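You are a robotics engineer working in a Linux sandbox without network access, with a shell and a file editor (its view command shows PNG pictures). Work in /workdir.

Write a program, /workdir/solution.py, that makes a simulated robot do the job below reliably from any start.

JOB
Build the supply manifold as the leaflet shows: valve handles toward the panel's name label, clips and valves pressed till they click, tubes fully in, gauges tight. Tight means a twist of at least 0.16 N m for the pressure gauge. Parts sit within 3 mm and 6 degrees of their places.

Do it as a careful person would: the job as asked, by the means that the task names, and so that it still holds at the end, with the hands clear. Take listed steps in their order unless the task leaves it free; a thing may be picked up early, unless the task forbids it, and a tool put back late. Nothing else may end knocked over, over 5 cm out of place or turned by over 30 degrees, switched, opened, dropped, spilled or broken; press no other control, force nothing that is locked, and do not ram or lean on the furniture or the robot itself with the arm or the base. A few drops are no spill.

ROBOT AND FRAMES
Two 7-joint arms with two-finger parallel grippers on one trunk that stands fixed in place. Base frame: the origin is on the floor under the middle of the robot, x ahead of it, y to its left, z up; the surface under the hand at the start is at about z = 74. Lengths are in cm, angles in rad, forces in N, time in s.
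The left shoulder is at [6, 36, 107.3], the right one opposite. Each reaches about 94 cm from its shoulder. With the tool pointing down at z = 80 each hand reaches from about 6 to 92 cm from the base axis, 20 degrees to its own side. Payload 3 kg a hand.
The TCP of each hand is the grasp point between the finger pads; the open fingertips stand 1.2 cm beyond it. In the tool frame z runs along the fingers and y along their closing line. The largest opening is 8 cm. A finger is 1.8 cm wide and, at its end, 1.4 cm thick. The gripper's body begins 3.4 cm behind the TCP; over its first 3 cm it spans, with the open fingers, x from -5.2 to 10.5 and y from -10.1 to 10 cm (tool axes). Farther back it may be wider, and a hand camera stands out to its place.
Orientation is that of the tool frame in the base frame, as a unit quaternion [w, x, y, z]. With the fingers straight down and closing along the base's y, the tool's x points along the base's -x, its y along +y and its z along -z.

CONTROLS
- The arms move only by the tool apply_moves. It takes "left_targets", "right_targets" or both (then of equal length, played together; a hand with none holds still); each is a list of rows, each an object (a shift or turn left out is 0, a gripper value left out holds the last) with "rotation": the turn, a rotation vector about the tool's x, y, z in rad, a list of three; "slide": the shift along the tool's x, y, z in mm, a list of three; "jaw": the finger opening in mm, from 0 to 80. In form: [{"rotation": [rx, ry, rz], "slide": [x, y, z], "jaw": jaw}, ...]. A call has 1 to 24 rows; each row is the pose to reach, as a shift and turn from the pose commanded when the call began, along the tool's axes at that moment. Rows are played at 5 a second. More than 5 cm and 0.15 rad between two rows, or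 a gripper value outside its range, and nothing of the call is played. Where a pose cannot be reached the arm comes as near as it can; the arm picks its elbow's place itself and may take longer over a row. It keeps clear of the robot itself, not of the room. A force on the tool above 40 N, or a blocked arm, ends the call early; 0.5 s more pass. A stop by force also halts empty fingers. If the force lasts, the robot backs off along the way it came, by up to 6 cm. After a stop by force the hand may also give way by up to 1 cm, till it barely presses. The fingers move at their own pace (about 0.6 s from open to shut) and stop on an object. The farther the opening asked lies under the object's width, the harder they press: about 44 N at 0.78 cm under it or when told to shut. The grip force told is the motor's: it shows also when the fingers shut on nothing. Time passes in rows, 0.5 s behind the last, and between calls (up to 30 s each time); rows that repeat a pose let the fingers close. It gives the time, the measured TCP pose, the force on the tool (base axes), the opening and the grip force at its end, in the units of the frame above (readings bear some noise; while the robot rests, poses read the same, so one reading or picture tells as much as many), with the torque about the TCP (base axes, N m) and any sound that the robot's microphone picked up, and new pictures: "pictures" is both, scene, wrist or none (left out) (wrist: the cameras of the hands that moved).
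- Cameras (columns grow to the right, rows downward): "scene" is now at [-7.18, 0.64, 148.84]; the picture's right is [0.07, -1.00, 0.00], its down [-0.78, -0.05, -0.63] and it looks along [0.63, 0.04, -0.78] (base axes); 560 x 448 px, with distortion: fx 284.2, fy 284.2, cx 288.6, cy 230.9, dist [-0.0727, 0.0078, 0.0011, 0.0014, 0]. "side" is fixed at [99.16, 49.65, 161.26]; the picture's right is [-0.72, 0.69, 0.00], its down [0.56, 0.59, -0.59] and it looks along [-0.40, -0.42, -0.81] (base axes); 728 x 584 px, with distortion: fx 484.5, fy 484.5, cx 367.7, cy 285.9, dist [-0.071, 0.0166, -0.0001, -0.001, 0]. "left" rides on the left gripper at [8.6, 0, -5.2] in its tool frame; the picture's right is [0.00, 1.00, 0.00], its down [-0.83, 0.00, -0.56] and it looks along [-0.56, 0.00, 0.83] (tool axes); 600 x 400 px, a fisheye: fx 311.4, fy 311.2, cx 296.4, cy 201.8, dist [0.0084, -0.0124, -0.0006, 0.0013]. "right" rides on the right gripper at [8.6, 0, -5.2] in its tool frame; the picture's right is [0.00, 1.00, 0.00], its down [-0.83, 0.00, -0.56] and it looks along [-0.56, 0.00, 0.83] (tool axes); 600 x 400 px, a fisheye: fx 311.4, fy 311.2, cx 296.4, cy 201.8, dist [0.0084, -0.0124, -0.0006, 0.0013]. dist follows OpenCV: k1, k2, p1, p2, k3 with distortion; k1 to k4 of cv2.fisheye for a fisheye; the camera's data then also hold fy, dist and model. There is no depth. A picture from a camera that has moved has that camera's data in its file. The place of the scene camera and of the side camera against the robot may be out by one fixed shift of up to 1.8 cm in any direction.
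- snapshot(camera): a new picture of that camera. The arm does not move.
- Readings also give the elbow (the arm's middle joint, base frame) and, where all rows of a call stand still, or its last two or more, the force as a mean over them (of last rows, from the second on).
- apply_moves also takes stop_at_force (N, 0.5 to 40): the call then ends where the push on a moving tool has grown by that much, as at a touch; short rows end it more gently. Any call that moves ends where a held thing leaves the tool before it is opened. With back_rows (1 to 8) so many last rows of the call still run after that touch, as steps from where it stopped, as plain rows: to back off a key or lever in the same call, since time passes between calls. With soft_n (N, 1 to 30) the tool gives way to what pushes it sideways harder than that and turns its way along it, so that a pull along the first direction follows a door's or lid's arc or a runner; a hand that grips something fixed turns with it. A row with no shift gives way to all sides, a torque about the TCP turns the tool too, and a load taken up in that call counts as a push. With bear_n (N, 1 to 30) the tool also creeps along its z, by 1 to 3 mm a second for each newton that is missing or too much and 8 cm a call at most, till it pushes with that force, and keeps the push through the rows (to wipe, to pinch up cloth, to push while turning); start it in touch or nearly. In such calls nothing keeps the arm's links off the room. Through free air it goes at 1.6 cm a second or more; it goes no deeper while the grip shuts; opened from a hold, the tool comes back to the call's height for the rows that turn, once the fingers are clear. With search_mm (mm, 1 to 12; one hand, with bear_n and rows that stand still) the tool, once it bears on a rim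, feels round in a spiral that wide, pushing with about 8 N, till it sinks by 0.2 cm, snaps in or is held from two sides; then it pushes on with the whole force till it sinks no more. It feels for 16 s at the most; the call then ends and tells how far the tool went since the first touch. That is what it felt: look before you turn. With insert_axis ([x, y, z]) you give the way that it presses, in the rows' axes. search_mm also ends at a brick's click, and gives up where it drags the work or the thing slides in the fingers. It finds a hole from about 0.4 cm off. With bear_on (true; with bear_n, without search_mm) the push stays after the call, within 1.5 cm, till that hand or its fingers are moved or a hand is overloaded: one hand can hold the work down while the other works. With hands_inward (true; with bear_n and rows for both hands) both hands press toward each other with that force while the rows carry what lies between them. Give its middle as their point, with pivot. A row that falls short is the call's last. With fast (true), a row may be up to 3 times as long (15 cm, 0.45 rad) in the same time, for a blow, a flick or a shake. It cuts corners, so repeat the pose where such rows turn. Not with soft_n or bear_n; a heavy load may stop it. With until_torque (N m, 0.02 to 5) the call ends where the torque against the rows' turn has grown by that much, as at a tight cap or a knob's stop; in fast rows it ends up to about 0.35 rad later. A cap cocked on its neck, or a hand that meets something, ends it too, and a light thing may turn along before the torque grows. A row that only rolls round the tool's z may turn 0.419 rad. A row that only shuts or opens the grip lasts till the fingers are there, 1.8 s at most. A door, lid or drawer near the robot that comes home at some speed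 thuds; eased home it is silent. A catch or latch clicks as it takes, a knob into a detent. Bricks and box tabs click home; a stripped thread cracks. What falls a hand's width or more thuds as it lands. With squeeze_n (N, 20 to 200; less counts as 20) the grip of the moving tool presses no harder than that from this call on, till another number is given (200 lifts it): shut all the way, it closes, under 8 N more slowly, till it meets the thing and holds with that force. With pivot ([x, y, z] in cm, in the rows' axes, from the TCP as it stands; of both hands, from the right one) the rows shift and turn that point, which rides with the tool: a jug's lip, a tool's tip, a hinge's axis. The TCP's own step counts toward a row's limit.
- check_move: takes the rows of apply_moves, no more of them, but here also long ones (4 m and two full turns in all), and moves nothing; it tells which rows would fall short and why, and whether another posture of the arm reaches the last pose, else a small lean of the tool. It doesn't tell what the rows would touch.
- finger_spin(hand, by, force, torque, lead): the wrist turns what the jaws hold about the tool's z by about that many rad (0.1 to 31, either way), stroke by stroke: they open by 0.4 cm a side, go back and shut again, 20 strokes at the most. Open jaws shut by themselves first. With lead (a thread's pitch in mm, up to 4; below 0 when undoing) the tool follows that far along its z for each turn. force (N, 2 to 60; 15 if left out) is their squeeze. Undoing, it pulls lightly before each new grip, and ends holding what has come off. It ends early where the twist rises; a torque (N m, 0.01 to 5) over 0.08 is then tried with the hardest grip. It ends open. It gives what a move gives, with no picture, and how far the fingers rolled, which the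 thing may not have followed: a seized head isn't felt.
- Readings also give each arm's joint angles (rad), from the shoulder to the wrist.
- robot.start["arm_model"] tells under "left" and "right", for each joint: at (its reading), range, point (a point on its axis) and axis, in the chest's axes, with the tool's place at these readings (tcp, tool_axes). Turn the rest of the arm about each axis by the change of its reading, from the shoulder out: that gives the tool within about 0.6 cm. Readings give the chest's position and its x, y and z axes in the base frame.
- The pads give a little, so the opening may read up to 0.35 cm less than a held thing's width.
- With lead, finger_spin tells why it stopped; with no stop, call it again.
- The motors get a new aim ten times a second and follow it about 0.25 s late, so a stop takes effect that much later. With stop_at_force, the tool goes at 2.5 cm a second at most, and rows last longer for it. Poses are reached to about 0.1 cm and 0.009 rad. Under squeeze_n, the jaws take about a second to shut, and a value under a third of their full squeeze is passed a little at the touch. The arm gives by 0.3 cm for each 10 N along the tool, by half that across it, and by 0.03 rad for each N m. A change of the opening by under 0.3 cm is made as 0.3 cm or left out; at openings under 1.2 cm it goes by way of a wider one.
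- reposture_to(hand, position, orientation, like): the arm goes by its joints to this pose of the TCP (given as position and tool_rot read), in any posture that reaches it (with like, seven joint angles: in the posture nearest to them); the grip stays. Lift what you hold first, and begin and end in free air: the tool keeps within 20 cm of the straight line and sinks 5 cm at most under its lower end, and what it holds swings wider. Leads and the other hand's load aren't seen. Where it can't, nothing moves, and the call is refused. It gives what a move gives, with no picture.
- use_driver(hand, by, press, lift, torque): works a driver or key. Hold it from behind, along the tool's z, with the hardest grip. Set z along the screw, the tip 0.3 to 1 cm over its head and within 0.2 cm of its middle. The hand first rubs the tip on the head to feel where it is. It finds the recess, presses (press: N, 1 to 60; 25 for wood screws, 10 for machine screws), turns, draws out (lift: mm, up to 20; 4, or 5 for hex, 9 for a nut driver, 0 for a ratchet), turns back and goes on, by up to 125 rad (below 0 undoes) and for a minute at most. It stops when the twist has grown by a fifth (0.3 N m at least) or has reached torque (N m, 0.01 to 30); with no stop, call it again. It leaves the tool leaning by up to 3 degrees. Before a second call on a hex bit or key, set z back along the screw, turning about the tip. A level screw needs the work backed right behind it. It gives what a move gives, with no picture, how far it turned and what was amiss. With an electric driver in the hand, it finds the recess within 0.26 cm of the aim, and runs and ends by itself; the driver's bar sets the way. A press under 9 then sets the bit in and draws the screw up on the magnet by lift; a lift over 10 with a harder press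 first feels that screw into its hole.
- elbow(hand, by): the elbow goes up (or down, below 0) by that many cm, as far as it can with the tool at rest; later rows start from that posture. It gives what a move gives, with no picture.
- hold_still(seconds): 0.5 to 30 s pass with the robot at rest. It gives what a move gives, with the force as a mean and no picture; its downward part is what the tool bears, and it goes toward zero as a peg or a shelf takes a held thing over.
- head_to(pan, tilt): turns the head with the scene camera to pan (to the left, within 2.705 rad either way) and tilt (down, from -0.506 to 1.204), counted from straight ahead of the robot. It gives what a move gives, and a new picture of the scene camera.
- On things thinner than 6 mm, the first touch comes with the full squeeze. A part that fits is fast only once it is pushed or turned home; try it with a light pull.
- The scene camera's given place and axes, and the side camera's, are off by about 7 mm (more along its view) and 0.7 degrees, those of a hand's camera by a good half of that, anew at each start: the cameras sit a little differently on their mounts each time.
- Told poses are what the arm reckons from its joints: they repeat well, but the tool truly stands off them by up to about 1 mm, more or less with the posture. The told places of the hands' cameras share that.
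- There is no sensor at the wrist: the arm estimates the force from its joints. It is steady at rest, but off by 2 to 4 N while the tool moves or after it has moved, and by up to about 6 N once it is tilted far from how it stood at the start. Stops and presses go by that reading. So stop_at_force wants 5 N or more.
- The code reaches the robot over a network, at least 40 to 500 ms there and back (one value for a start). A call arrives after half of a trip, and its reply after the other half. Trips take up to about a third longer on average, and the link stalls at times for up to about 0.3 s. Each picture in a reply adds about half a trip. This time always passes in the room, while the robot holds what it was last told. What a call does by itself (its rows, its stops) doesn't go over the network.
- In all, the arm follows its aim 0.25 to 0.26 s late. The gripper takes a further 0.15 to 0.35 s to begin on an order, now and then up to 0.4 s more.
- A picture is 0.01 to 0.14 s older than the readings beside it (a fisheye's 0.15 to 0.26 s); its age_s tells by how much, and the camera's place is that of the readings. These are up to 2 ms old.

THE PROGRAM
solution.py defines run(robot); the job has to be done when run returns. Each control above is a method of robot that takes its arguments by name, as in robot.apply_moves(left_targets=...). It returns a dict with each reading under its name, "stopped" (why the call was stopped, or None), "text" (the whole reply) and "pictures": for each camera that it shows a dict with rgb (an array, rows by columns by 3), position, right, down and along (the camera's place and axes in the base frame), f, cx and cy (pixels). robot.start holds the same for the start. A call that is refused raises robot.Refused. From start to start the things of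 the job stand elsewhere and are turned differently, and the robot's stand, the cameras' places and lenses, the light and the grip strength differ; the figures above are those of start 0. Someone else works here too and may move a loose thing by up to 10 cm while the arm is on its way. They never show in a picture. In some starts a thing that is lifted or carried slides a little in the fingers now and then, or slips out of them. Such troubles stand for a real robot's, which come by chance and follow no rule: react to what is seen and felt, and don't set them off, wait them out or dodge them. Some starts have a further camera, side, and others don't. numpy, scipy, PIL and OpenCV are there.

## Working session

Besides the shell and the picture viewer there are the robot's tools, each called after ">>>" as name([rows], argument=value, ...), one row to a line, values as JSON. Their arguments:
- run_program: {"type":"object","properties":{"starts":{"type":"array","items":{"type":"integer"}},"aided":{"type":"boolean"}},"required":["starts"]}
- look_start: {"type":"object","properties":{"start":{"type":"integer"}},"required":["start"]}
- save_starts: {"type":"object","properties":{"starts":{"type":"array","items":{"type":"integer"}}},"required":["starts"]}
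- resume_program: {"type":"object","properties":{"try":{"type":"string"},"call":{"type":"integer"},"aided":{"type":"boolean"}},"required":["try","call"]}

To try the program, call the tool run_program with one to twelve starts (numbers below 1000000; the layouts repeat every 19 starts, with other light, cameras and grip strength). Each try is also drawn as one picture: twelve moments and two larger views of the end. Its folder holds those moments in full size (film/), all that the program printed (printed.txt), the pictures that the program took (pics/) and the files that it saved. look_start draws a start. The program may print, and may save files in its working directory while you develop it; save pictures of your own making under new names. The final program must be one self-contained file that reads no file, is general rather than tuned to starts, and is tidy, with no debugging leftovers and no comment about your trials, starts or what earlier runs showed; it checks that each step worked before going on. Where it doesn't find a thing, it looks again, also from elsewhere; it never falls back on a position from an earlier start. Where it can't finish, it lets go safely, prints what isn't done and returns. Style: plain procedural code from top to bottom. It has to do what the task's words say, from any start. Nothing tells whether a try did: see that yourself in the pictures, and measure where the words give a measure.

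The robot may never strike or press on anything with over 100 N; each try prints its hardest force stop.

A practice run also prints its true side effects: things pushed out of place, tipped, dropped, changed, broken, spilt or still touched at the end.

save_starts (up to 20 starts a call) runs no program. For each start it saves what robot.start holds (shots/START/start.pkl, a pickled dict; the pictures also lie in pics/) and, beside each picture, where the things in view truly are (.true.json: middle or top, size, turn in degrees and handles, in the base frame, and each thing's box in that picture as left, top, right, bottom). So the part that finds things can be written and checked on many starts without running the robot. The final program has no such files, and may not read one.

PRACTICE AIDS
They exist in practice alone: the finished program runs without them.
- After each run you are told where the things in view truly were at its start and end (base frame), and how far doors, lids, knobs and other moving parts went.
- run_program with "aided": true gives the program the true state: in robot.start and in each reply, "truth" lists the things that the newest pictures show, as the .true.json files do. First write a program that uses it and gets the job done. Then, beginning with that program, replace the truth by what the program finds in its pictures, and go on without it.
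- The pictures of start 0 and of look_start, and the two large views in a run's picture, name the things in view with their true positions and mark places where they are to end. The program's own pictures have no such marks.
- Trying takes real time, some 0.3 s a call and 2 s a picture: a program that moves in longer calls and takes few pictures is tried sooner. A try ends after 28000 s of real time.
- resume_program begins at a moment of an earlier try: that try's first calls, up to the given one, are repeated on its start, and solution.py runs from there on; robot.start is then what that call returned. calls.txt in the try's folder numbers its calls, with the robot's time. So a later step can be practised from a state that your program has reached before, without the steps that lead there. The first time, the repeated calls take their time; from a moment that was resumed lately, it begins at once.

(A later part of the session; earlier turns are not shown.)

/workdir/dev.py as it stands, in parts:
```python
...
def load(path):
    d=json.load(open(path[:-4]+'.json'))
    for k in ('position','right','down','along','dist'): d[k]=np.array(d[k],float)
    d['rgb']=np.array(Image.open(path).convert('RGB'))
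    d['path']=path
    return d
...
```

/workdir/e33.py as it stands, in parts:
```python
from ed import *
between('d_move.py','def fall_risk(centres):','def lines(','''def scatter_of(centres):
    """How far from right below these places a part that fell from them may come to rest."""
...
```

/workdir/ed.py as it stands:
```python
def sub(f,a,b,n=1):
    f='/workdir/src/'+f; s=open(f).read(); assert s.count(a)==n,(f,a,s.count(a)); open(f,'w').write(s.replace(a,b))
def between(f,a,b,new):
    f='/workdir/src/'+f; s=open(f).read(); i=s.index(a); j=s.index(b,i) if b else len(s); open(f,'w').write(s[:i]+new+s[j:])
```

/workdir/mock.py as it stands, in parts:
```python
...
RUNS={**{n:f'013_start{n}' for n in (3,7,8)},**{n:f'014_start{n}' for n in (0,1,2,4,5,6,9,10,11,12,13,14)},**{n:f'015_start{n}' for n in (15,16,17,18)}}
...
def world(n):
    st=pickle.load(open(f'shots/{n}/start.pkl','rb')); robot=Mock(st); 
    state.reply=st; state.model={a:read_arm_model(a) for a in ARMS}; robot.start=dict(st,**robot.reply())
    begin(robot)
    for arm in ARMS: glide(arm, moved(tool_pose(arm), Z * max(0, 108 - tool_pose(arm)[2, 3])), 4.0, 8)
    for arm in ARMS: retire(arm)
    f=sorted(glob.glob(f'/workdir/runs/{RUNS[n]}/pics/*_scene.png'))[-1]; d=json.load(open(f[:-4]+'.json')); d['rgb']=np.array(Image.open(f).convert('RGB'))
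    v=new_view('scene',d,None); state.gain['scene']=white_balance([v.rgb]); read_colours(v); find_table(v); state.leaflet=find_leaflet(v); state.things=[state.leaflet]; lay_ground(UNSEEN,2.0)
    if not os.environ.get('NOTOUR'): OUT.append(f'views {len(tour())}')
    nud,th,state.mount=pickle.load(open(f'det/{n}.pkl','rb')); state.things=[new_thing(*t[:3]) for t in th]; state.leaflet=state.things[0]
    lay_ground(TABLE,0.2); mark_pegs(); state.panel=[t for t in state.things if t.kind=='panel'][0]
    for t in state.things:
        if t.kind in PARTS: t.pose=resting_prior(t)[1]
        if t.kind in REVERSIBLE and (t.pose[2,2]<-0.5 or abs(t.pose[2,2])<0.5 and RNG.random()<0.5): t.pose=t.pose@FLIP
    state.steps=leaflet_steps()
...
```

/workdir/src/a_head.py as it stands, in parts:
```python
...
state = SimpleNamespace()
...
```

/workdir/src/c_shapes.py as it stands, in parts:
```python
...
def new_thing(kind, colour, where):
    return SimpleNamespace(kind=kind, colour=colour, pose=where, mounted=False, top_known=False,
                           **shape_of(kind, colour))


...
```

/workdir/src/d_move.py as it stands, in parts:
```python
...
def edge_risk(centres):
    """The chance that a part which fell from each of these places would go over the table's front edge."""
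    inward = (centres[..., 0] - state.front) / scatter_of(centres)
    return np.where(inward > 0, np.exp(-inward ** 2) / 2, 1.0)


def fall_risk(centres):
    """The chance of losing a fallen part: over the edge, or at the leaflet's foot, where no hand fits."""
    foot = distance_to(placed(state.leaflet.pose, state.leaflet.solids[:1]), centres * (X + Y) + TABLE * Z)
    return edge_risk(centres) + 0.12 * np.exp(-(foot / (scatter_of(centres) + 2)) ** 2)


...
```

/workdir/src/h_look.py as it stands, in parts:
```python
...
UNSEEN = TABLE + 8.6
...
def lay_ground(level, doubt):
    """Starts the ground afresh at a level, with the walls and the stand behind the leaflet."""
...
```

```bash
cd /workdir; cat src/h_look.py
```

```text
# ---------------------------------------------------------------- looking

CAMERA = frame((8.6, 0, -5.2), (-0.563, 0, 0.8265), Y)
STOCK = {"header": {"red": 1, "blue": 1}, "tube": {"red": 3, "blue": 3}, "gauge": {None: 2},
         "valve": {"red": 3, "blue": 3}, "clip": {None: 4}}
UNSEEN = TABLE + 8.6


def look(arm):
    """A new view from a hand's camera."""
    hands = np.concatenate([hand_solids(tool_pose(which), opening(which), which == arm) for which in ARMS])
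    loads = [(hold.thing, placed(hold.thing.pose, hold.thing.solids, 0.2)) for hold in state.holds.values()]
    for _, solids in loads:
        solids["colour"] = COLOURS.index("other")
    view = new_view(arm, state.robot.snapshot(camera=arm)["pictures"][arm], hands, loads)
    return read_colours(view) if arm in state.gain else view


def view_pose(target, distance, bearing, slant):
    """The tool pose at which its camera looks at the target, `slant` off the vertical."""
    turned = turn(Z, bearing) @ turn(Y, 0.598 - slant) @ DOWN
    camera = turned @ CAMERA
    return moved(turned, np.asarray(target) - camera[..., :3, 2] * distance - camera[..., :3, 3])


def views_from(arm, poses):
    """Views, one by one, from those of the tool poses that the hand gets to."""
    for where in poses:
        clear = room_around(obstacles(), where[None], carried_points(arm))[0] >= 0.3
        if clear and posture(arm, where[None])[1][0] > 0.05:
            try:
                travel(arm, where, detours=OTHER[arm] not in state.holds)
            except Setback:
                continue
            yield look(arm)


def free_arms(target):
    """The arms that hold nothing, the nearer first."""
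    return sorted(set(ARMS) - set(state.holds), key=lambda arm: norm(state.model[arm].points[0] - target))


def look_round(target, distance=24):
    """Views of a place from several sides."""
    views = []
    for arm in free_arms(target):
        if len(views) < 4:
            bearings = SIDE[arm] * np.array([1.0, 0.0, -1.0, -2.0, -3.0])
            overhead = view_pose(target, distance + 4, 0, 0.1)
            views += views_from(arm, [*view_pose(target, distance, bearings, 0.55), overhead])
    return views


def tour():
    """Views of the whole table: from high up, round the middle, round each side, and from straight above."""
    stations = [(26, 30, 42, 0, 0.35), (30, 4, 42, -0.4, 0.45)]
    stations += [(21, 3, 30, bearing, 0.5) for bearing in (0.9, -0.2, -1.5, -2.8)]
    stations += [(22, 34, 32, bearing, 0.55) for bearing in (-3, -2, -1, 0, 1)]
    stations += [(36, 30, 29, 0, 0.3), (22, 44, 29, 0, 0.15), (8, 34, 29, 0, 0.15), (16, 20, 29, 0, 0.15)]
    views = []
    for arm, side in SIDE.items():
        poses = [view_pose((state.front + x, state.middle + side * y, TABLE + 2), distance, side * bearing, slant)
                 for x, y, distance, bearing, slant in stations]
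        views += views_from(arm, poses)
        retire(arm)
    return views


def lay_ground(level, doubt):
    """Starts the ground afresh at a level, with the walls and the stand behind the leaflet."""
    xs, ys = (CORNER[:, None, None] + CELL * np.indices(CELLS)).astype(np.float32)
    state.ground = np.where((ys > state.left - 1) | (xs > state.back - 1), WALL, level).astype(np.float32)
    foot = state.leaflet.pose
    across = (xs - foot[0, 3]) * foot[0, 1] + (ys - foot[1, 3]) * foot[1, 1]
    behind = (xs - foot[0, 3]) * foot[1, 1] - (ys - foot[1, 3]) * foot[0, 1] + doubt
    slope = np.minimum(TABLE + 0.3 + behind / math.tan(LEAN), TABLE + 27 + doubt)
    state.ground = np.maximum(state.ground, np.float32(slope * (np.abs(across) < 21 + doubt) * (behind > 0)))


def look_ahead():
    """Finds the table and the leaflet with the head's camera."""
    for pan, tilt in ((0, 0.9), (0.1, 0.8), (-0.1, 1.0)):
        picture = command("head_to", pan=pan, tilt=tilt)["pictures"]["scene"]
        state.gain["scene"] = white_balance([picture["rgb"]])
        view = read_colours(new_view("scene", picture))
        if find_table(view):
            state.leaflet = find_leaflet(view)
            if state.leaflet:
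                state.things = [state.leaflet]
                return
    raise Setback("the table with the leaflet is not in sight")


def survey():
    """Finds everything on the table, and how the hands' cameras sit on their mounts."""
    look_ahead()
    leaflet = state.leaflet
    lay_ground(UNSEEN, 2.0)
    views = tour()
    for arm in ARMS:
        state.gain[arm] = white_balance([view.rgb for view in views if view.camera == arm])
    views = [read_colours(view) for view in views]
    find(evidence(views), views, "panel", {None: 1})
    if state.things[-1].kind != "panel":
        raise Setback("the panel is not in sight")
    state.panel = state.things[-1]
    refine(views, [state.panel], (), (10, 8, 6, 4, 3), [flat_prior(state.panel)], calibrate=True)
    refine(best_views(views, leaflet, 10), [leaflet], [state.panel], (16, 12, 8, 5, 3))
    volume = evidence(views)
    lay_ground(TABLE, 0.2)
    mark_cloth(volume)
    for kind, wanted in {"board": {None: 2}, **STOCK}.items():
        find(volume, views, kind, wanted)
    mark_pegs()
    for _ in range(2):
        beliefs = [belief(thing, 0.5) for thing in state.things[1:]]
        refine(views, state.things[1:], [leaflet], (3, 2), beliefs, calibrate=True)
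    if lacking():
        search()


def belief(thing, give):
    """The prior of a known thing."""
    if thing.mounted:
        home = state.panel.pose @ thing.home
        return prior(thing, home, home, [0.12, 0.1, 0.03, 0.008, 0.04 / thing.size, 0.12 / thing.size])
    return resting_prior(thing, give) if thing.kind in PARTS else flat_prior(thing, give)


def loose_parts():
    return [thing for thing in standing() if thing.kind in PARTS and not thing.mounted]


def forget(things):
    """Drops things from what is known; till they are found again, the hands keep high near their places."""
    state.things = [thing for thing in state.things if not among(thing, things)]
    state.lost += things


def lacking():
    """How many parts of each kind and colour have no known place."""
    counts = {kind: {colour: count - sum((thing.kind, thing.colour) == (kind, colour) for thing in state.things)
                     for colour, count in wanted.items()} for kind, wanted in STOCK.items()}
    return {kind: {colour: count for colour, count in wanted.items() if count > 0}
            for kind, wanted in counts.items() if max(wanted.values()) > 0}


def take_stock(views, hints):
    """Checks the known things against new views, and searches these for the parts that are lacking."""
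    if not fit_panel(views, 1.0):
        find_panel(views)
    forget(astray(views, loose_parts(), loose_parts()))
    volume = evidence(views) if lacking() else None
    for kind, wanted in lacking().items():
        known = len(state.things)
        find(volume, views, kind, wanted, [hint.pose for hint in hints if hint.kind == kind])
        astray(views, state.things[known:], state.things[known:])


def search(hints=()):
    """Looks for the lost things: round their last places first, then all over the table."""
    hints, spots = [*state.lost, *hints], [thing.pose[:2, 3] for thing in state.lost]
    ground, raised = state.ground, np.maximum(state.ground, UNSEEN)
    try:
        while spots:
            spot = np.clip(spots[0], (state.front + 5, state.right + 5), (state.front + 50, state.left - 10))
            spots = [other for other in spots[1:] if norm(other - spot) > 12]
            state.ground = raised
            views = look_round(np.append(spot, TABLE + 2), 30)
            state.ground = ground
            take_stock(views, hints)
        if lacking():
            state.ground = raised
            views = tour()
            state.ground = ground
            take_stock(views, hints)
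    finally:
        state.ground, state.lost = ground, []


def astray(views, things, updated=()):
    """Those of the things that the views show not to be in their places; the `updated` keep their fitted poses."""
    things, gone = [thing for thing in things if best_views(views, thing, 1)], []
    if not things:
        return []
    before = [thing.pose for thing in things]
    others = [thing for thing in standing() if not among(thing, things)]
    found = refine(views, things, others, (8, 6, 4, 3), [belief(thing, 0.2) for thing in things])
    for index, thing in enumerate(things):
        thing.support, thing.border = support(found, index)
        if not among(thing, updated):
            thing.pose = before[index]
        if thing.border > 25 and thing.support < (LIKELY if among(thing, updated) else 0.25):
            gone.append(thing)
        elif thing.border > 8 and thing.support < 0.25 and bareness(views, thing) > 0.35:
            gone.append(thing)
    return gone


def check_surroundings(views, target):
    """Checks that the loose parts still are where they were, and fits the target's pose anew."""
    gone = astray(views, [thing for thing in loose_parts() if gap(thing.pose, target.pose)[0] < 28], [target])
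    if gone:
        forget(gone)
        raise Setback(f"a {gone[0].kind} is no longer where it was")


def handle_offset(views, valve):
    """How far along its axis a valve's handle sits from the middle of its body."""
    found, ends = refine(views, [valve], neighbours(valve), (4, 3, 3), [belief(valve, 0.2)]), np.zeros((2, 2, 2))
    for edges in found:
        along, handle = edges.normals @ valve.pose[:3, 2], edges.owners == len(valve.solids) - 1
        trust = edges.clear * edges.worth * (np.abs(along) > 0.8) / (1 + (edges.offsets / 2.5) ** 4)
        np.add.at(ends, (1 * handle, 1 * (along > 0)), np.stack([trust * edges.offsets * edges.pixel, trust], 1))
    (body_low, body_high), (handle_low, handle_high) = ends[..., 0] / (ends[..., 1] + 0.2)
    return (handle_high - handle_low - body_high + body_low) / 2


def tell_ends(valve):
    """Looks straight across a lying valve to tell its ends apart: the handle sits a little nearer the lower one."""
    across = np.cross(Z, valve.pose[:3, 2])
    bearing = math.atan2(across[1], across[0]) + math.pi * (across @ valve.pose[:3, 1] < 0)
    stations = [(0, 0.45), (0, 0.15), (math.pi, 0.0), (1.57, 0.0), (-1.57, 0.0), (0.8, 0.0), (-0.8, 0.0)]
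    poses = [view_pose(valve.pose[:3, 3], distance, bearing + swing, slant)
             for distance in (19, 23, 28) for swing, slant in stations]
    views, offset = [], 0
    for view in itertools.chain(*(views_from(arm, poses) for arm in free_arms(valve.pose[:3, 3]))):
        views.append(view)
        check_surroundings(views, valve)
        offset = handle_offset(views, valve)
        if len(views) > 4 or len(views) > 1 and abs(offset) > 0.025:
            break
    if offset > 0:
        valve.pose = valve.pose @ FLIP
    valve.top_known = True


def carry_panel(before):
    """Lets the mounted parts follow the panel from its former pose."""
    for thing in state.things:
        if thing.mounted:
            thing.pose = state.panel.pose @ inverse(before) @ thing.pose


def fit_panel(views, give):
    """Fits the panel to the views; tells whether they bear it out."""
    panel = state.panel
    for reaches in ((10, 7, 5), (4, 3, 3)):
        before = panel.pose
        found = refine(views, [panel], neighbours(panel), reaches, [flat_prior(panel, give)])
        panel.support, panel.border = support(found)
        carry_panel(before)
    return panel.support > 0.35 or panel.border < 40


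def find_panel(views):
    """Finds the panel again, after someone has moved it."""
    panel, tried = state.panel, []
    for where, _ in itertools.islice(flat_guesses(evidence(views), "panel"), 12):
        if norm(where[:3, 3] - panel.pose[:3, 3]) < 25 or tried:
            before, panel.pose = panel.pose, where
            carry_panel(before)
            fit_panel(views, 3.0)
            fit_panel(views, 3.0)
            tried.append((panel.support * (panel.border > 40), panel.pose))
    share, where = max(tried, key=lambda entry: entry[0], default=(0, panel.pose))
    before, panel.pose = panel.pose, where
    carry_panel(before)
    if share < LIKELY:
        raise Setback("the panel is not in sight")


PADS = np.array([(x, 0, z) for x in (-0.7, 0, 0.7) for z in (-0.3, 0.45, 1.2)])


def pinched(hold, tool):
    """Whether both pads would touch the held part as it is placed now."""
    solids = placed(hold.thing.pose, hold.thing.solids)
    return all(distance_to(solids, place(tool, PADS + side * hold.width / 2 * Y)).min() < 0.35 for side in (-1, 1))


def has_slid(first, second):
    distance, angle = gap(first, second)
    return distance + 3 * angle > 0.55


def fit_held(arm, views):
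    """Measures how a part sits in the fingers; a slide is believed only where it fits the views clearly better.

    One camera always has the same sight of the part, so later fits do not build on what it alone has shown.
    """
    hold, tool = state.holds[arm], tool_pose(arm)
    thing, last, expected = hold.thing, hold.thing.pose, tool @ hold.correction @ inverse(hold.grasp)
    slides = combinations(shift(x=np.array([0, 0.6, -0.6])), shift(z=np.array([0, 0.6, -0.6, 1.4])),
                          turn(Y, np.array([0, 0.3, -0.3])))
    slides = sorted(slides, key=lambda slide: norm(move_vector(slide) * [1, 1, 1, 2, 2, 2]))
    starts = [last] * int(has_slid(expected, last)) + [tool @ slide @ inverse(tool) @ expected for slide in slides]
    cases = [(expected, [0.12, 0.04, 0.06, 0.02, 0.025 + 0.005 * WEIGHT[thing.kind], 0.02], (12, 9, 7, 5, 4, 4), 0.0)]
    cases += [(start, [0.3, 0.05, 0.3, 0.04, 0.15, 0.04], (16, 12, 9, 7, 5, 4, 4), 0.12) for start in starts]
    tried = [(0.25, last)]
    for thing.pose, spreads, reaches, handicap in cases:
        found = refine(views, [thing], neighbours(thing, 25), reaches, [prior(thing, thing.pose, tool, spreads)])
        tried.append(((support(found)[0] - handicap) * pinched(hold, tool), thing.pose))
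        if not handicap and gainsaid(found) < 0.11:
            # Nothing speaks of a slide, even if the part's borders do not show against what is behind it.
            tried.append((0.45, expected if has_slid(expected, last) else last))
            break
        if tried[-1][0] > SURE:
            break
    thing.support, thing.pose = max(tried, key=lambda entry: entry[0])
    hold.grasp = inverse(thing.pose) @ tool
    hold.correction = np.eye(4) if len(views) > 1 else inverse(tool) @ expected @ hold.grasp
    hold.doubtful = len(views) == 1 and (hold.doubtful or has_slid(expected, thing.pose) or thing.support < 0.45)


def side_views(arm):
    """Views of what one hand holds, from the other hand's camera."""
    other, target = OTHER[arm], state.holds[arm].thing.pose[:3, 3]
    bearings = SIDE[other] * np.array([-1.4, -0.7, -2.1, 0.0])
    poses = np.concatenate([view_pose(target, distance, bearings, 0.95) for distance in (27, 33)])
    apart = distance_to(carried_solids(arm, tool_pose(arm)), place(poses, PALM_POINTS[::4])).min(1)
    views = list(itertools.islice(views_from(other, poses[apart > 5]), 2))
    retire(other)
    return views
```

```bash
cd /workdir; python3 - <<'EOF'
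s=open('mock.py').read()
a=s.index("    f=sorted(glob.glob(f'/workdir/runs/{RUNS[n]}/pics")
b=s.index("    if not os.environ.get('NOTOUR')")
s=s[:a]+"""    f=sorted(x for x in glob.glob('/workdir/runs/02[12]_start*/state*.pkl') if int(x.split('start')[1].split('/')[0])%19==n)[0]; d=pickle.load(open(f,'rb'))
    for k in ('front','back','left','right','middle'): setattr(state,k,d[k])
    state.leaflet=new_thing('leaflet',None,d['things'][0]['pose']); state.things=[state.leaflet]; lay_ground(UNSEEN,2.0)
"""+s[b:]
open('mock.py','w').write(s)
EOF
export OMP_NUM_THREADS=1 OPENBLAS_NUM_THREADS=1
(NOTOUR=1 python3 mock.py 8 15 > m_a.txt 2>&1 &) ; NOTOUR=1 python3 mock.py 9 17 > m_b.txt 2>&1; sleep 30; cat m_a.txt m_b.txt; cat x3.py; cat build.py
```

```text
8 160s t981 rep29/9 wall3.0 ap3.1 room0.05 cL6/0 <c6:[14,4,0]> tL10/30>(52,37) <t9:[14,7,0]> <c14:[8,1,0]> tL10/0>(66,37) tL11/0>(52,-26) vR12/8>(52,-60) <v4:[14,0,0]> cL13/0>(56,10) cR9/30h1.7 vR6/17h2.5 <v14:[8,0,0]> <t13:[11,0,0]> <t8:[14,0,0]> vR10/0h2.7 <v2:[14,-5,0]> tR10/0>(52,13) vR7/9h2.1 <t13:[12,0,0]> <t13:[11,0,0]> 
     EXPO edge 27.4 leaflet 171 panel 805 length 1580 sum 134
15 154s t990 rep29/6 wall5.0 ap4.8 room0.04 cR7/1>(46,6) tL7/0>(58,4) vL7/15h2.5 vL7/45h3.8 <v7:[14,-2,0]> vL10/32h2.4 <v8:[14,0,0]> <t10:[14,0,0]> vR8/5h3.5 vR12/1h2.7 <v5:[14,-1,0]> tR12/15>(44,8) <t11:[14,-4,0]> vR10/29h1.4 <v5:[14,0,6]> <t13:[11,0,0]> 
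     EXPO edge 9.6 leaflet 210 panel 721 length 1351 sum 113
9 165s t1123 rep50/16 wall2.9 ap4.5 room0.07 hL6/0>(52,-10) <h7:[14,1,6]> cR6/0 vR8/9>(58,-59) tR10/45>(58,36) tL10/0>(72,38) gR10/30h2.0>(51,-10) <g6:[14,0,6]> gL5/0>(51,-10) <g6:[14,0,6]> vL6/8h2.5 vL11/35h1.4 <v7:[13,-7,2]> <t13:[12,-5,0]> vR7/3h2.8 vR7/18h2.5 <v13:[8,0,0]> vR8/7h2.0 <v5:[14,-1,1]> <t12:[14,0,0]> <t13:[11,0,0]> 
     EXPO edge 11.5 leaflet 79 panel 862 length 1362 sum 110
17 142s t915 rep50/24 wall7.2 ap3.3 room0.07 hL10/0 <c8:[13,-1,4]> vL7/2h2.9 vL9/20h2.1 vR9/25h2.9 <v8:[0,0,0]> <t12:[14,0,0]> vL9/25h1.9 <v7:[14,0,0]> vL8/15h3.6 <v4:[14,4,1]> <t11:[14,2,0]> 
     EXPO edge 13.3 leaflet 117 panel 757 length 1129 sum 107

def dev_job():
    command("hold_still",seconds=0.5)
    old=state.ground.copy(); lay_ground(TABLE,1.0); zone=state.ground>TABLE; lay_ground(TABLE,0.2); state.ground=np.where(zone,state.ground,old)
    accomplish([s for s in state.steps if not s.part][0])
"""python3 build.py [--final] [--order 0,1,2] [--resume RUN CALL] [--extra file] [--quiet]"""
import sys,glob,base64
a=sys.argv[1:]
s='\n\n\n'.join(open(f).read().strip() for f in sorted(glob.glob('/workdir/src/[a-w]_*.py')))+'\n'
if '--final' not in a:
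    s+=open('/workdir/src/x_dev.py').read()
    s+=f"\nORDER={eval('['+a[a.index('--order')+1]+']') if '--order' in a else None}\nOVERLAYS={'--quiet' not in a}\nRESUME=None\n"
    if '--resume' in a:
        run,call=a[a.index('--resume')+1:][:2]
        s+=f"RESUME={base64.b64encode(open(f'/workdir/runs/{run}/state{int(call):04d}.pkl','rb').read())!r}\nRESUME_CALL={int(call)}\n"
    if '--extra' in a: s+=open(a[a.index('--extra')+1]).read()
open('/workdir/solution.py','w').write(s); compile(s,'solution.py','exec'); print(len(s.split('\n')),'lines')
```

```bash
cd /workdir; python3 - <<'EOF'
from ed import *
sub('d_move.py','edge_risk(centres) + 0.12 *','edge_risk(centres) + 0.05 *')
EOF
export OMP_NUM_THREADS=1 OPENBLAS_NUM_THREADS=1
(NOTOUR=1 python3 mock.py 8 > m_a.txt 2>&1 &) ; NOTOUR=1 python3 mock.py 17 > m_b.txt 2>&1; sleep 30; grep EXPO m_a.txt m_b.txt; python3 build.py --resume 027_start521 1019 --extra x3.py --quiet; grep -v '^  #' runs/027_start521/log.txt | grep -n -A12 'checkpoint 1019' | cut -c1-220
```

```text
m_a.txt:     EXPO edge 24.4 leaflet 216 panel 811 length 1577 sum 138
m_b.txt:     EXPO edge 8.5 leaflet 148 panel 724 length 1090 sum 103
2786 lines
597:== checkpoint 1019
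598-plan_step: 1.6s cost inf
599-fit_panel: sup 0.86/455 moved [ 0.07  0.09 -0.  ] r[ 0.  -0.  -0.1]
600-astray:  | 
601-astray: t0.73/132 | [-0.02  0.01  0.08] r[ 0.  -0.1  0.1]
602-search: lacking {}
603-!! next_pick: found no tube that can be taken
604-!! advance: found no tube that can be taken
605-== checkpoint 1028
606-plan_step: 1.5s cost inf
607-fit_panel: sup 0.85/456 moved [ 0.    0.04 -0.  ] r[ 0.  0. -0.]
608-astray:  | 
609-astray: t0.72/131 | [-0.01  0.01  0.06] r[-0.  -0.   0.1]
```

>>> resume_program(try="027_start521", call=1019, aided=true)

```text
start 521: the program ran to its end; ended at 2126 s after 67 calls; force stops 0; side effects: none; picture: runs/029_start521/film.png
truly, at the start (base frame, cm): manifold panel middle [57.3, -7.1, 77.4], turned 1.0 degrees; red ended header middle [52.8, 28.6, 77.5], turned -9.0 degrees; red tube middle [45.5, 17.3, 78.6], turned -97.0 degrees; red tube middle [52.5, 16.5, 78.6], turned -97.0 degrees; red tube middle [59.4, 15.6, 78.6], turned -97.0 degrees; blue ended header middle [57.0, -51.8, 77.5], turned 0.0 degrees; blue tube middle [46.5, -39.0, 78.6], turned -90.0 degrees; blue tube middle [53.5, -39.0, 78.6], turned -90.0 degrees; blue tube middle [60.5, -39.0, 78.6], turned -90.0 degrees; red handled valve middle [41.7, 12.0, 76.1], turned 163.0 degrees; red handled valve middle [52.5, 22.5, 77.8], turned -97.0 degrees; red handled valve middle [59.5, 21.7, 77.8], turned -97.0 degrees; pressure gauge middle [65.5, 21.5, 77.0], turned -102.0 degrees; bracket clip middle [52.5, 6.5, 74.9], turned 86.0 degrees; bracket clip middle [65.7, 11.3, 75.5], turned 27.0 degrees; blue handled valve middle [40.9, -40.6, 75.4], turned -3.0 degrees
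truly, at the end (base frame, cm): manifold panel middle [57.3, -7.1, 77.4], turned 1.0 degrees; red ended header middle [57.1, -2.1, 79.4], turned 1.0 degrees; red tube middle [48.7, -2.3, 88.0], turned -88.0 degrees; red tube middle [59.5, -2.0, 88.0], turned 60.0 degrees; red tube middle [54.1, -2.2, 88.0], turned 122.0 degrees; blue ended header middle [57.3, -11.0, 79.4], turned 1.0 degrees; blue tube middle [49.0, -11.1, 88.0], turned -11.0 degrees; blue tube middle [54.2, -11.1, 88.0], turned 144.0 degrees; blue tube middle [59.7, -10.9, 88.0], turned -9.0 degrees; red handled valve middle [48.7, -2.9, 83.2], turned 1.0 degrees; red handled valve middle [54.1, -2.8, 83.3], turned 1.0 degrees; red handled valve middle [59.5, -2.7, 83.2], turned 1.0 degrees; pressure gauge middle [65.3, -10.8, 82.3], turned 156.0 degrees; bracket clip middle [69.6, -10.7, 80.4], turned 1.0 degrees; bracket clip middle [45.0, -2.4, 80.4], turned -178.0 degrees; blue handled valve middle [48.9, -11.8, 83.3], turned 0.0 degrees
Setback: a part had to be pushed clear before the tube could be taken
The manifold is built.
clock 2126.1 cpu 22 MB 235
```

```bash
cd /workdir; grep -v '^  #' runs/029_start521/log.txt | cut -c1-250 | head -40
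```

```text
== checkpoint 1020
plan_step: 1.9s cost inf
plan_push: tube at [78.6   5.28 74.75] r[ 84.4 -37.2 -37. ] (-8.1, 'left', array([78.2,  1.7, 74.4]), array([76.7, 13.6, 74.4]), array([ 0.08,  0.1 , -0.99]), '[75.47 14.72 74.75] r[ 82.7 -42.4 -42.2]')
astray: t0.79/72 | [ 0.08 -0.    0.1 ] r[-0.5  0.6 -0.5]
push_clear: True
!! next_pick: a part had to be pushed clear before the tube could be taken
!! advance: a part had to be pushed clear before the tube could be taken
fit_panel: sup 0.87/478 moved [ 0.06  0.12 -0.02] r[ 0.  -0.  -0.1]
astray:  | 
astray: t0.70/162 | [-0.01  0.    0.05] r[-0.  0. -0.]
search: lacking {}
== checkpoint 1043
plan_step: 2.4s cost 5.1 tube at [73.64 13.26 74.75] r[ 85.3 -33.  -33.1] left w1.58 grasp [ 0.   0.7 -1.5] r[ 69.3  69.3 -69.3] lean 0 way ('[-0. -0.  3.] r[-46.6 173.9   0. ]', 3.3) mounting True goal [ 48.94 -10.96  88.02] r[ 0. -0.  1.]
astray: t0.75/45 | [-0.05 -0.04  0.03] r[ 0.1 -0.1 -0.3]
astray: t0.87/71 | [-0.01 -0.04 -0.01] r[ 0.1 -0.1  0.4]
fit_held: tube sup 0.87 moved in tool [-0.04 -0.02 -0.06] r[ 0.2 -0.3  0.3] now [73.54 13.2  78.83] r[ 85.5 -33.3 -33.6] T[err [-0.04 -0.04 -0.03] dyaw -180 tilt 90/90 z 78.8]
leave_edge: 37 from edge, went [0. 0. 0.]
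pick: DONE
handover left [ 66.43 -12.13  95.05] r[70.5 15.5  2.8] take [-0. -0.  3.] r[-23.5 178.5   0. ] 1.578576366603397 2.5067737
fit_held: tube sup 0.91 moved in tool [0.07 0.05 0.04] r[-0.5  3.5 -0. ] now [ 66.56 -12.05  94.93] r[74.1 15.5  2.7] T[err [ 0.02  0.06 -0.05] dyaw -177 tilt 76/75 z 94.9]
fit_held: tube sup 0.82 moved in tool [-0.12  0.03 -0.05] r[0.1 1.2 0. ] now [ 66.64 -12.04  94.98] r[73.7 16.4  3.3] T[err [-0.16  0.08  0.  ] dyaw -176 tilt 75/75 z 94.9]
hand_over: DONE
fit_panel: sup 0.75/145 moved [ 0.03 -0.18  0.  ] r[-0.   0.  -0.1]
astray: v0.61/39 | [0.06 0.02 0.01] r[-0.1  0.  -0.2]
fit_held: tube sup 0.68 moved in tool [0.1  0.02 0.02] r[ 0.3 -0.6 -0. ] now [ 49.03 -10.92  92.84] r[0.4 0.8 0.7] T[err [-0.07  0.    0.06] dyaw 12 tilt 1/1 z 92.9]
fit_panel: sup 0.85/120 moved [-0.01 -0.02 -0.01] r[ 0. -0.  0.]
astray: v0.63/33 | [ 0.03 -0.02 -0.01] r[-0.1  0.1 -0.9]
fit_held: tube sup 0.75 moved in tool [-0.01  0.01  0.02] r[-0.1 -0.   0. ] now [ 49.04 -11.11  90.45] r[-0.2 -0.1  1.1] T[err [-0.08  0.08  0.05] dyaw 12 tilt 0/0 z 90.5]
line_up: DONE
fit_held: tube sup 0.73 moved in tool [-0.04  0.   -0.02] r[-0.1 -0.9 -0. ] now [ 48.96 -11.17  87.94] r[-0.4  0.6  1.1] T[err [-0.05  0.05  0.06] dyaw 12 tilt 1/1 z 88.0]
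fit_panel: sup 0.76/143 moved [0.   0.05 0.02] r[-0.   0.   0.1]
sits_on_seat: True sup 0.78/51 off [-0.16 -0.1  -0.11] r[0.2 1.  0.1] T[err [-0.08 -0.09 -0.07] dyaw 12 tilt 1/1 z 88.0] panel T[err [ 0.07 -0.05  0.01] dyaw -0 tilt 0/0 z 77.4]
mount: DONE tube off seat [0. 0. 0.] r[0. 0. 0.] in panel [-8.36 -3.79 13.98] r[0. 0. 0.] t=2116.4
```

View /workdir/runs/029_start521/film.png

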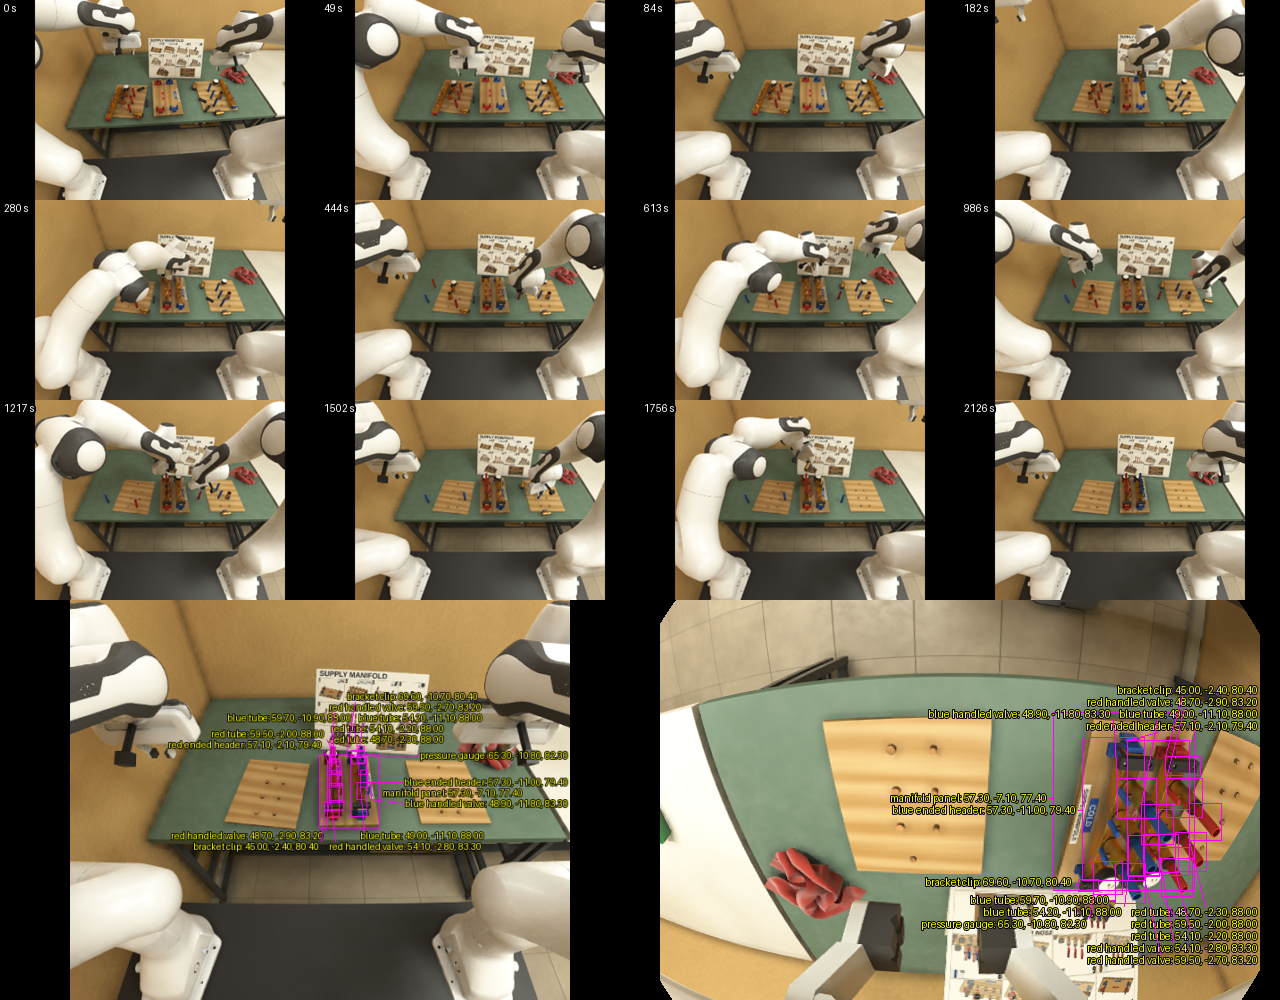

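```bash
cd /workdir; awk 'length>120{print FILENAME": "FNR": "length": "$0}' src/[a-w]_*.py; cat src/a_head.py | cut -c1-200 | head -125
```

```text
src/g_grasp.py: 48: 121:             cost += 1.5 * (kind == "header") * max(abs(centre[0]) - 3, 0) + 4 * (depth == SHALLOW) + 6 * (high - low > 7)
src/g_push.py: 48: 123:     starts, ends, moves = starts[ahead][strokes], tips[moments, strokes], np.pad(moves[moments, strokes], ((1, 0), (0, 0)))
src/g_push.py: 66: 122:     """The best of the strokes that a hand has room for, with the arm and its pose at the start; None if there is none."""
src/g_push.py: 84: 121:             plan.arm, plan.hand, plan.cost = ARMS[arm], hands[index], plan.cost + totals.min() / 20 + min(onward, 15) / 3
"""Builds the supply manifold with two arms and their hand cameras.

The hands' cameras survey the table, and models of the parts are fitted to the pictures' edges. The leaflet's steps
are then taken one by one: a part is picked up, passed to the other hand where that turns it upright, lined up over
its seat by sight, pressed home or spun tight, and looked at again. A step that fails is retried after a new look.

Lengths are in cm and angles in rad. A pose is a 4 x 4 matrix; most helpers also take stacks of them.
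"""
import contextlib
import functools
import itertools
import math
from types import SimpleNamespace

import cv2
import numpy as np
from scipy import ndimage, sparse
from scipy.linalg import block_diag
from scipy.sparse.csgraph import dijkstra
from scipy.spatial.distance import cdist
from scipy.spatial.transform import Rotation

ARMS = ("left", "right")
OTHER = {"left": "right", "right": "left"}
SIDE = {"left": 1.0, "right": -1.0}
X, Y, Z = np.eye(3)

state = SimpleNamespace()


class Setback(Exception):
    """A step did not work out; the caller may look again and retry it."""


def among(thing, things):
    return any(thing is other for other in things)


# ---------------------------------------------------------------- poses

def norm(v):
    return np.linalg.norm(v, axis=-1)


def unit(v):
    v = np.asarray(v, float)
    return v / np.maximum(norm(v), 1e-12)[..., None]


def pose(position=(0, 0, 0), rotation=np.eye(3)):
    position, rotation = np.asarray(position, float), np.asarray(rotation, float)
    out = np.zeros(np.broadcast_shapes(position.shape[:-1], rotation.shape[:-2]) + (4, 4))
    out[..., :3, :3], out[..., :3, 3], out[..., 3, 3] = rotation, position, 1.0
    return out


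def shift(x=0.0, y=0.0, z=0.0):
    return pose(np.stack(np.broadcast_arrays(x, y, z), -1))


def spin(vector):
    """The pose that turns by a rotation vector."""
    vector = np.asarray(vector, float)
    matrix = Rotation.from_rotvec(vector.reshape(-1, 3)).as_matrix()
    return pose(rotation=matrix.reshape(vector.shape + (3,)))


def turn(axis, angle):
    return spin(np.asarray(angle, float)[..., None] * axis)


def turn_vector(poses):
    vector = Rotation.from_matrix(poses[..., :3, :3].reshape(-1, 3, 3)).as_rotvec()
    return vector.reshape(poses.shape[:-2] + (3,))


def inverse(poses):
    back = np.swapaxes(poses[..., :3, :3], -1, -2)
    return pose(-(back @ poses[..., :3, 3:])[..., 0], back)


def place(poses, points):
    """Points (n, 3) carried by a pose, or by each of a stack of poses."""
    return np.asarray(points, float) @ np.swapaxes(poses[..., :3, :3], -1, -2) + poses[..., None, :3, 3]


def frame(position, z_axis, x_hint):
    z_axis = unit(z_axis)
    y_axis = unit(np.cross(z_axis, x_hint))
    return pose(position, np.stack(np.broadcast_arrays(np.cross(y_axis, z_axis), y_axis, z_axis), -1))


def moved(poses, offset):
    """Poses shifted along the base's axes."""
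    return pose(poses[..., :3, 3] + offset, poses[..., :3, :3])


def gap(first, second):
    """Distance and angle between poses."""
    step = inverse(first) @ second
    return norm(step[..., :3, 3]), norm(turn_vector(step))


def blend(first, second, shares):
    step = inverse(first) @ second
    shares = np.asarray(shares, float)[:, None]
    return first @ moved(spin(shares * turn_vector(step)), shares * step[:3, 3])


def combinations(*choices):
    """All products of one pose from each stack, in order."""
    out = np.eye(4)[None]
    for stack in choices:
        out = (out[:, None] @ np.reshape(stack, (1, -1, 4, 4))).reshape(-1, 4, 4)
    return out


DOWN = turn(Y, math.pi)
```

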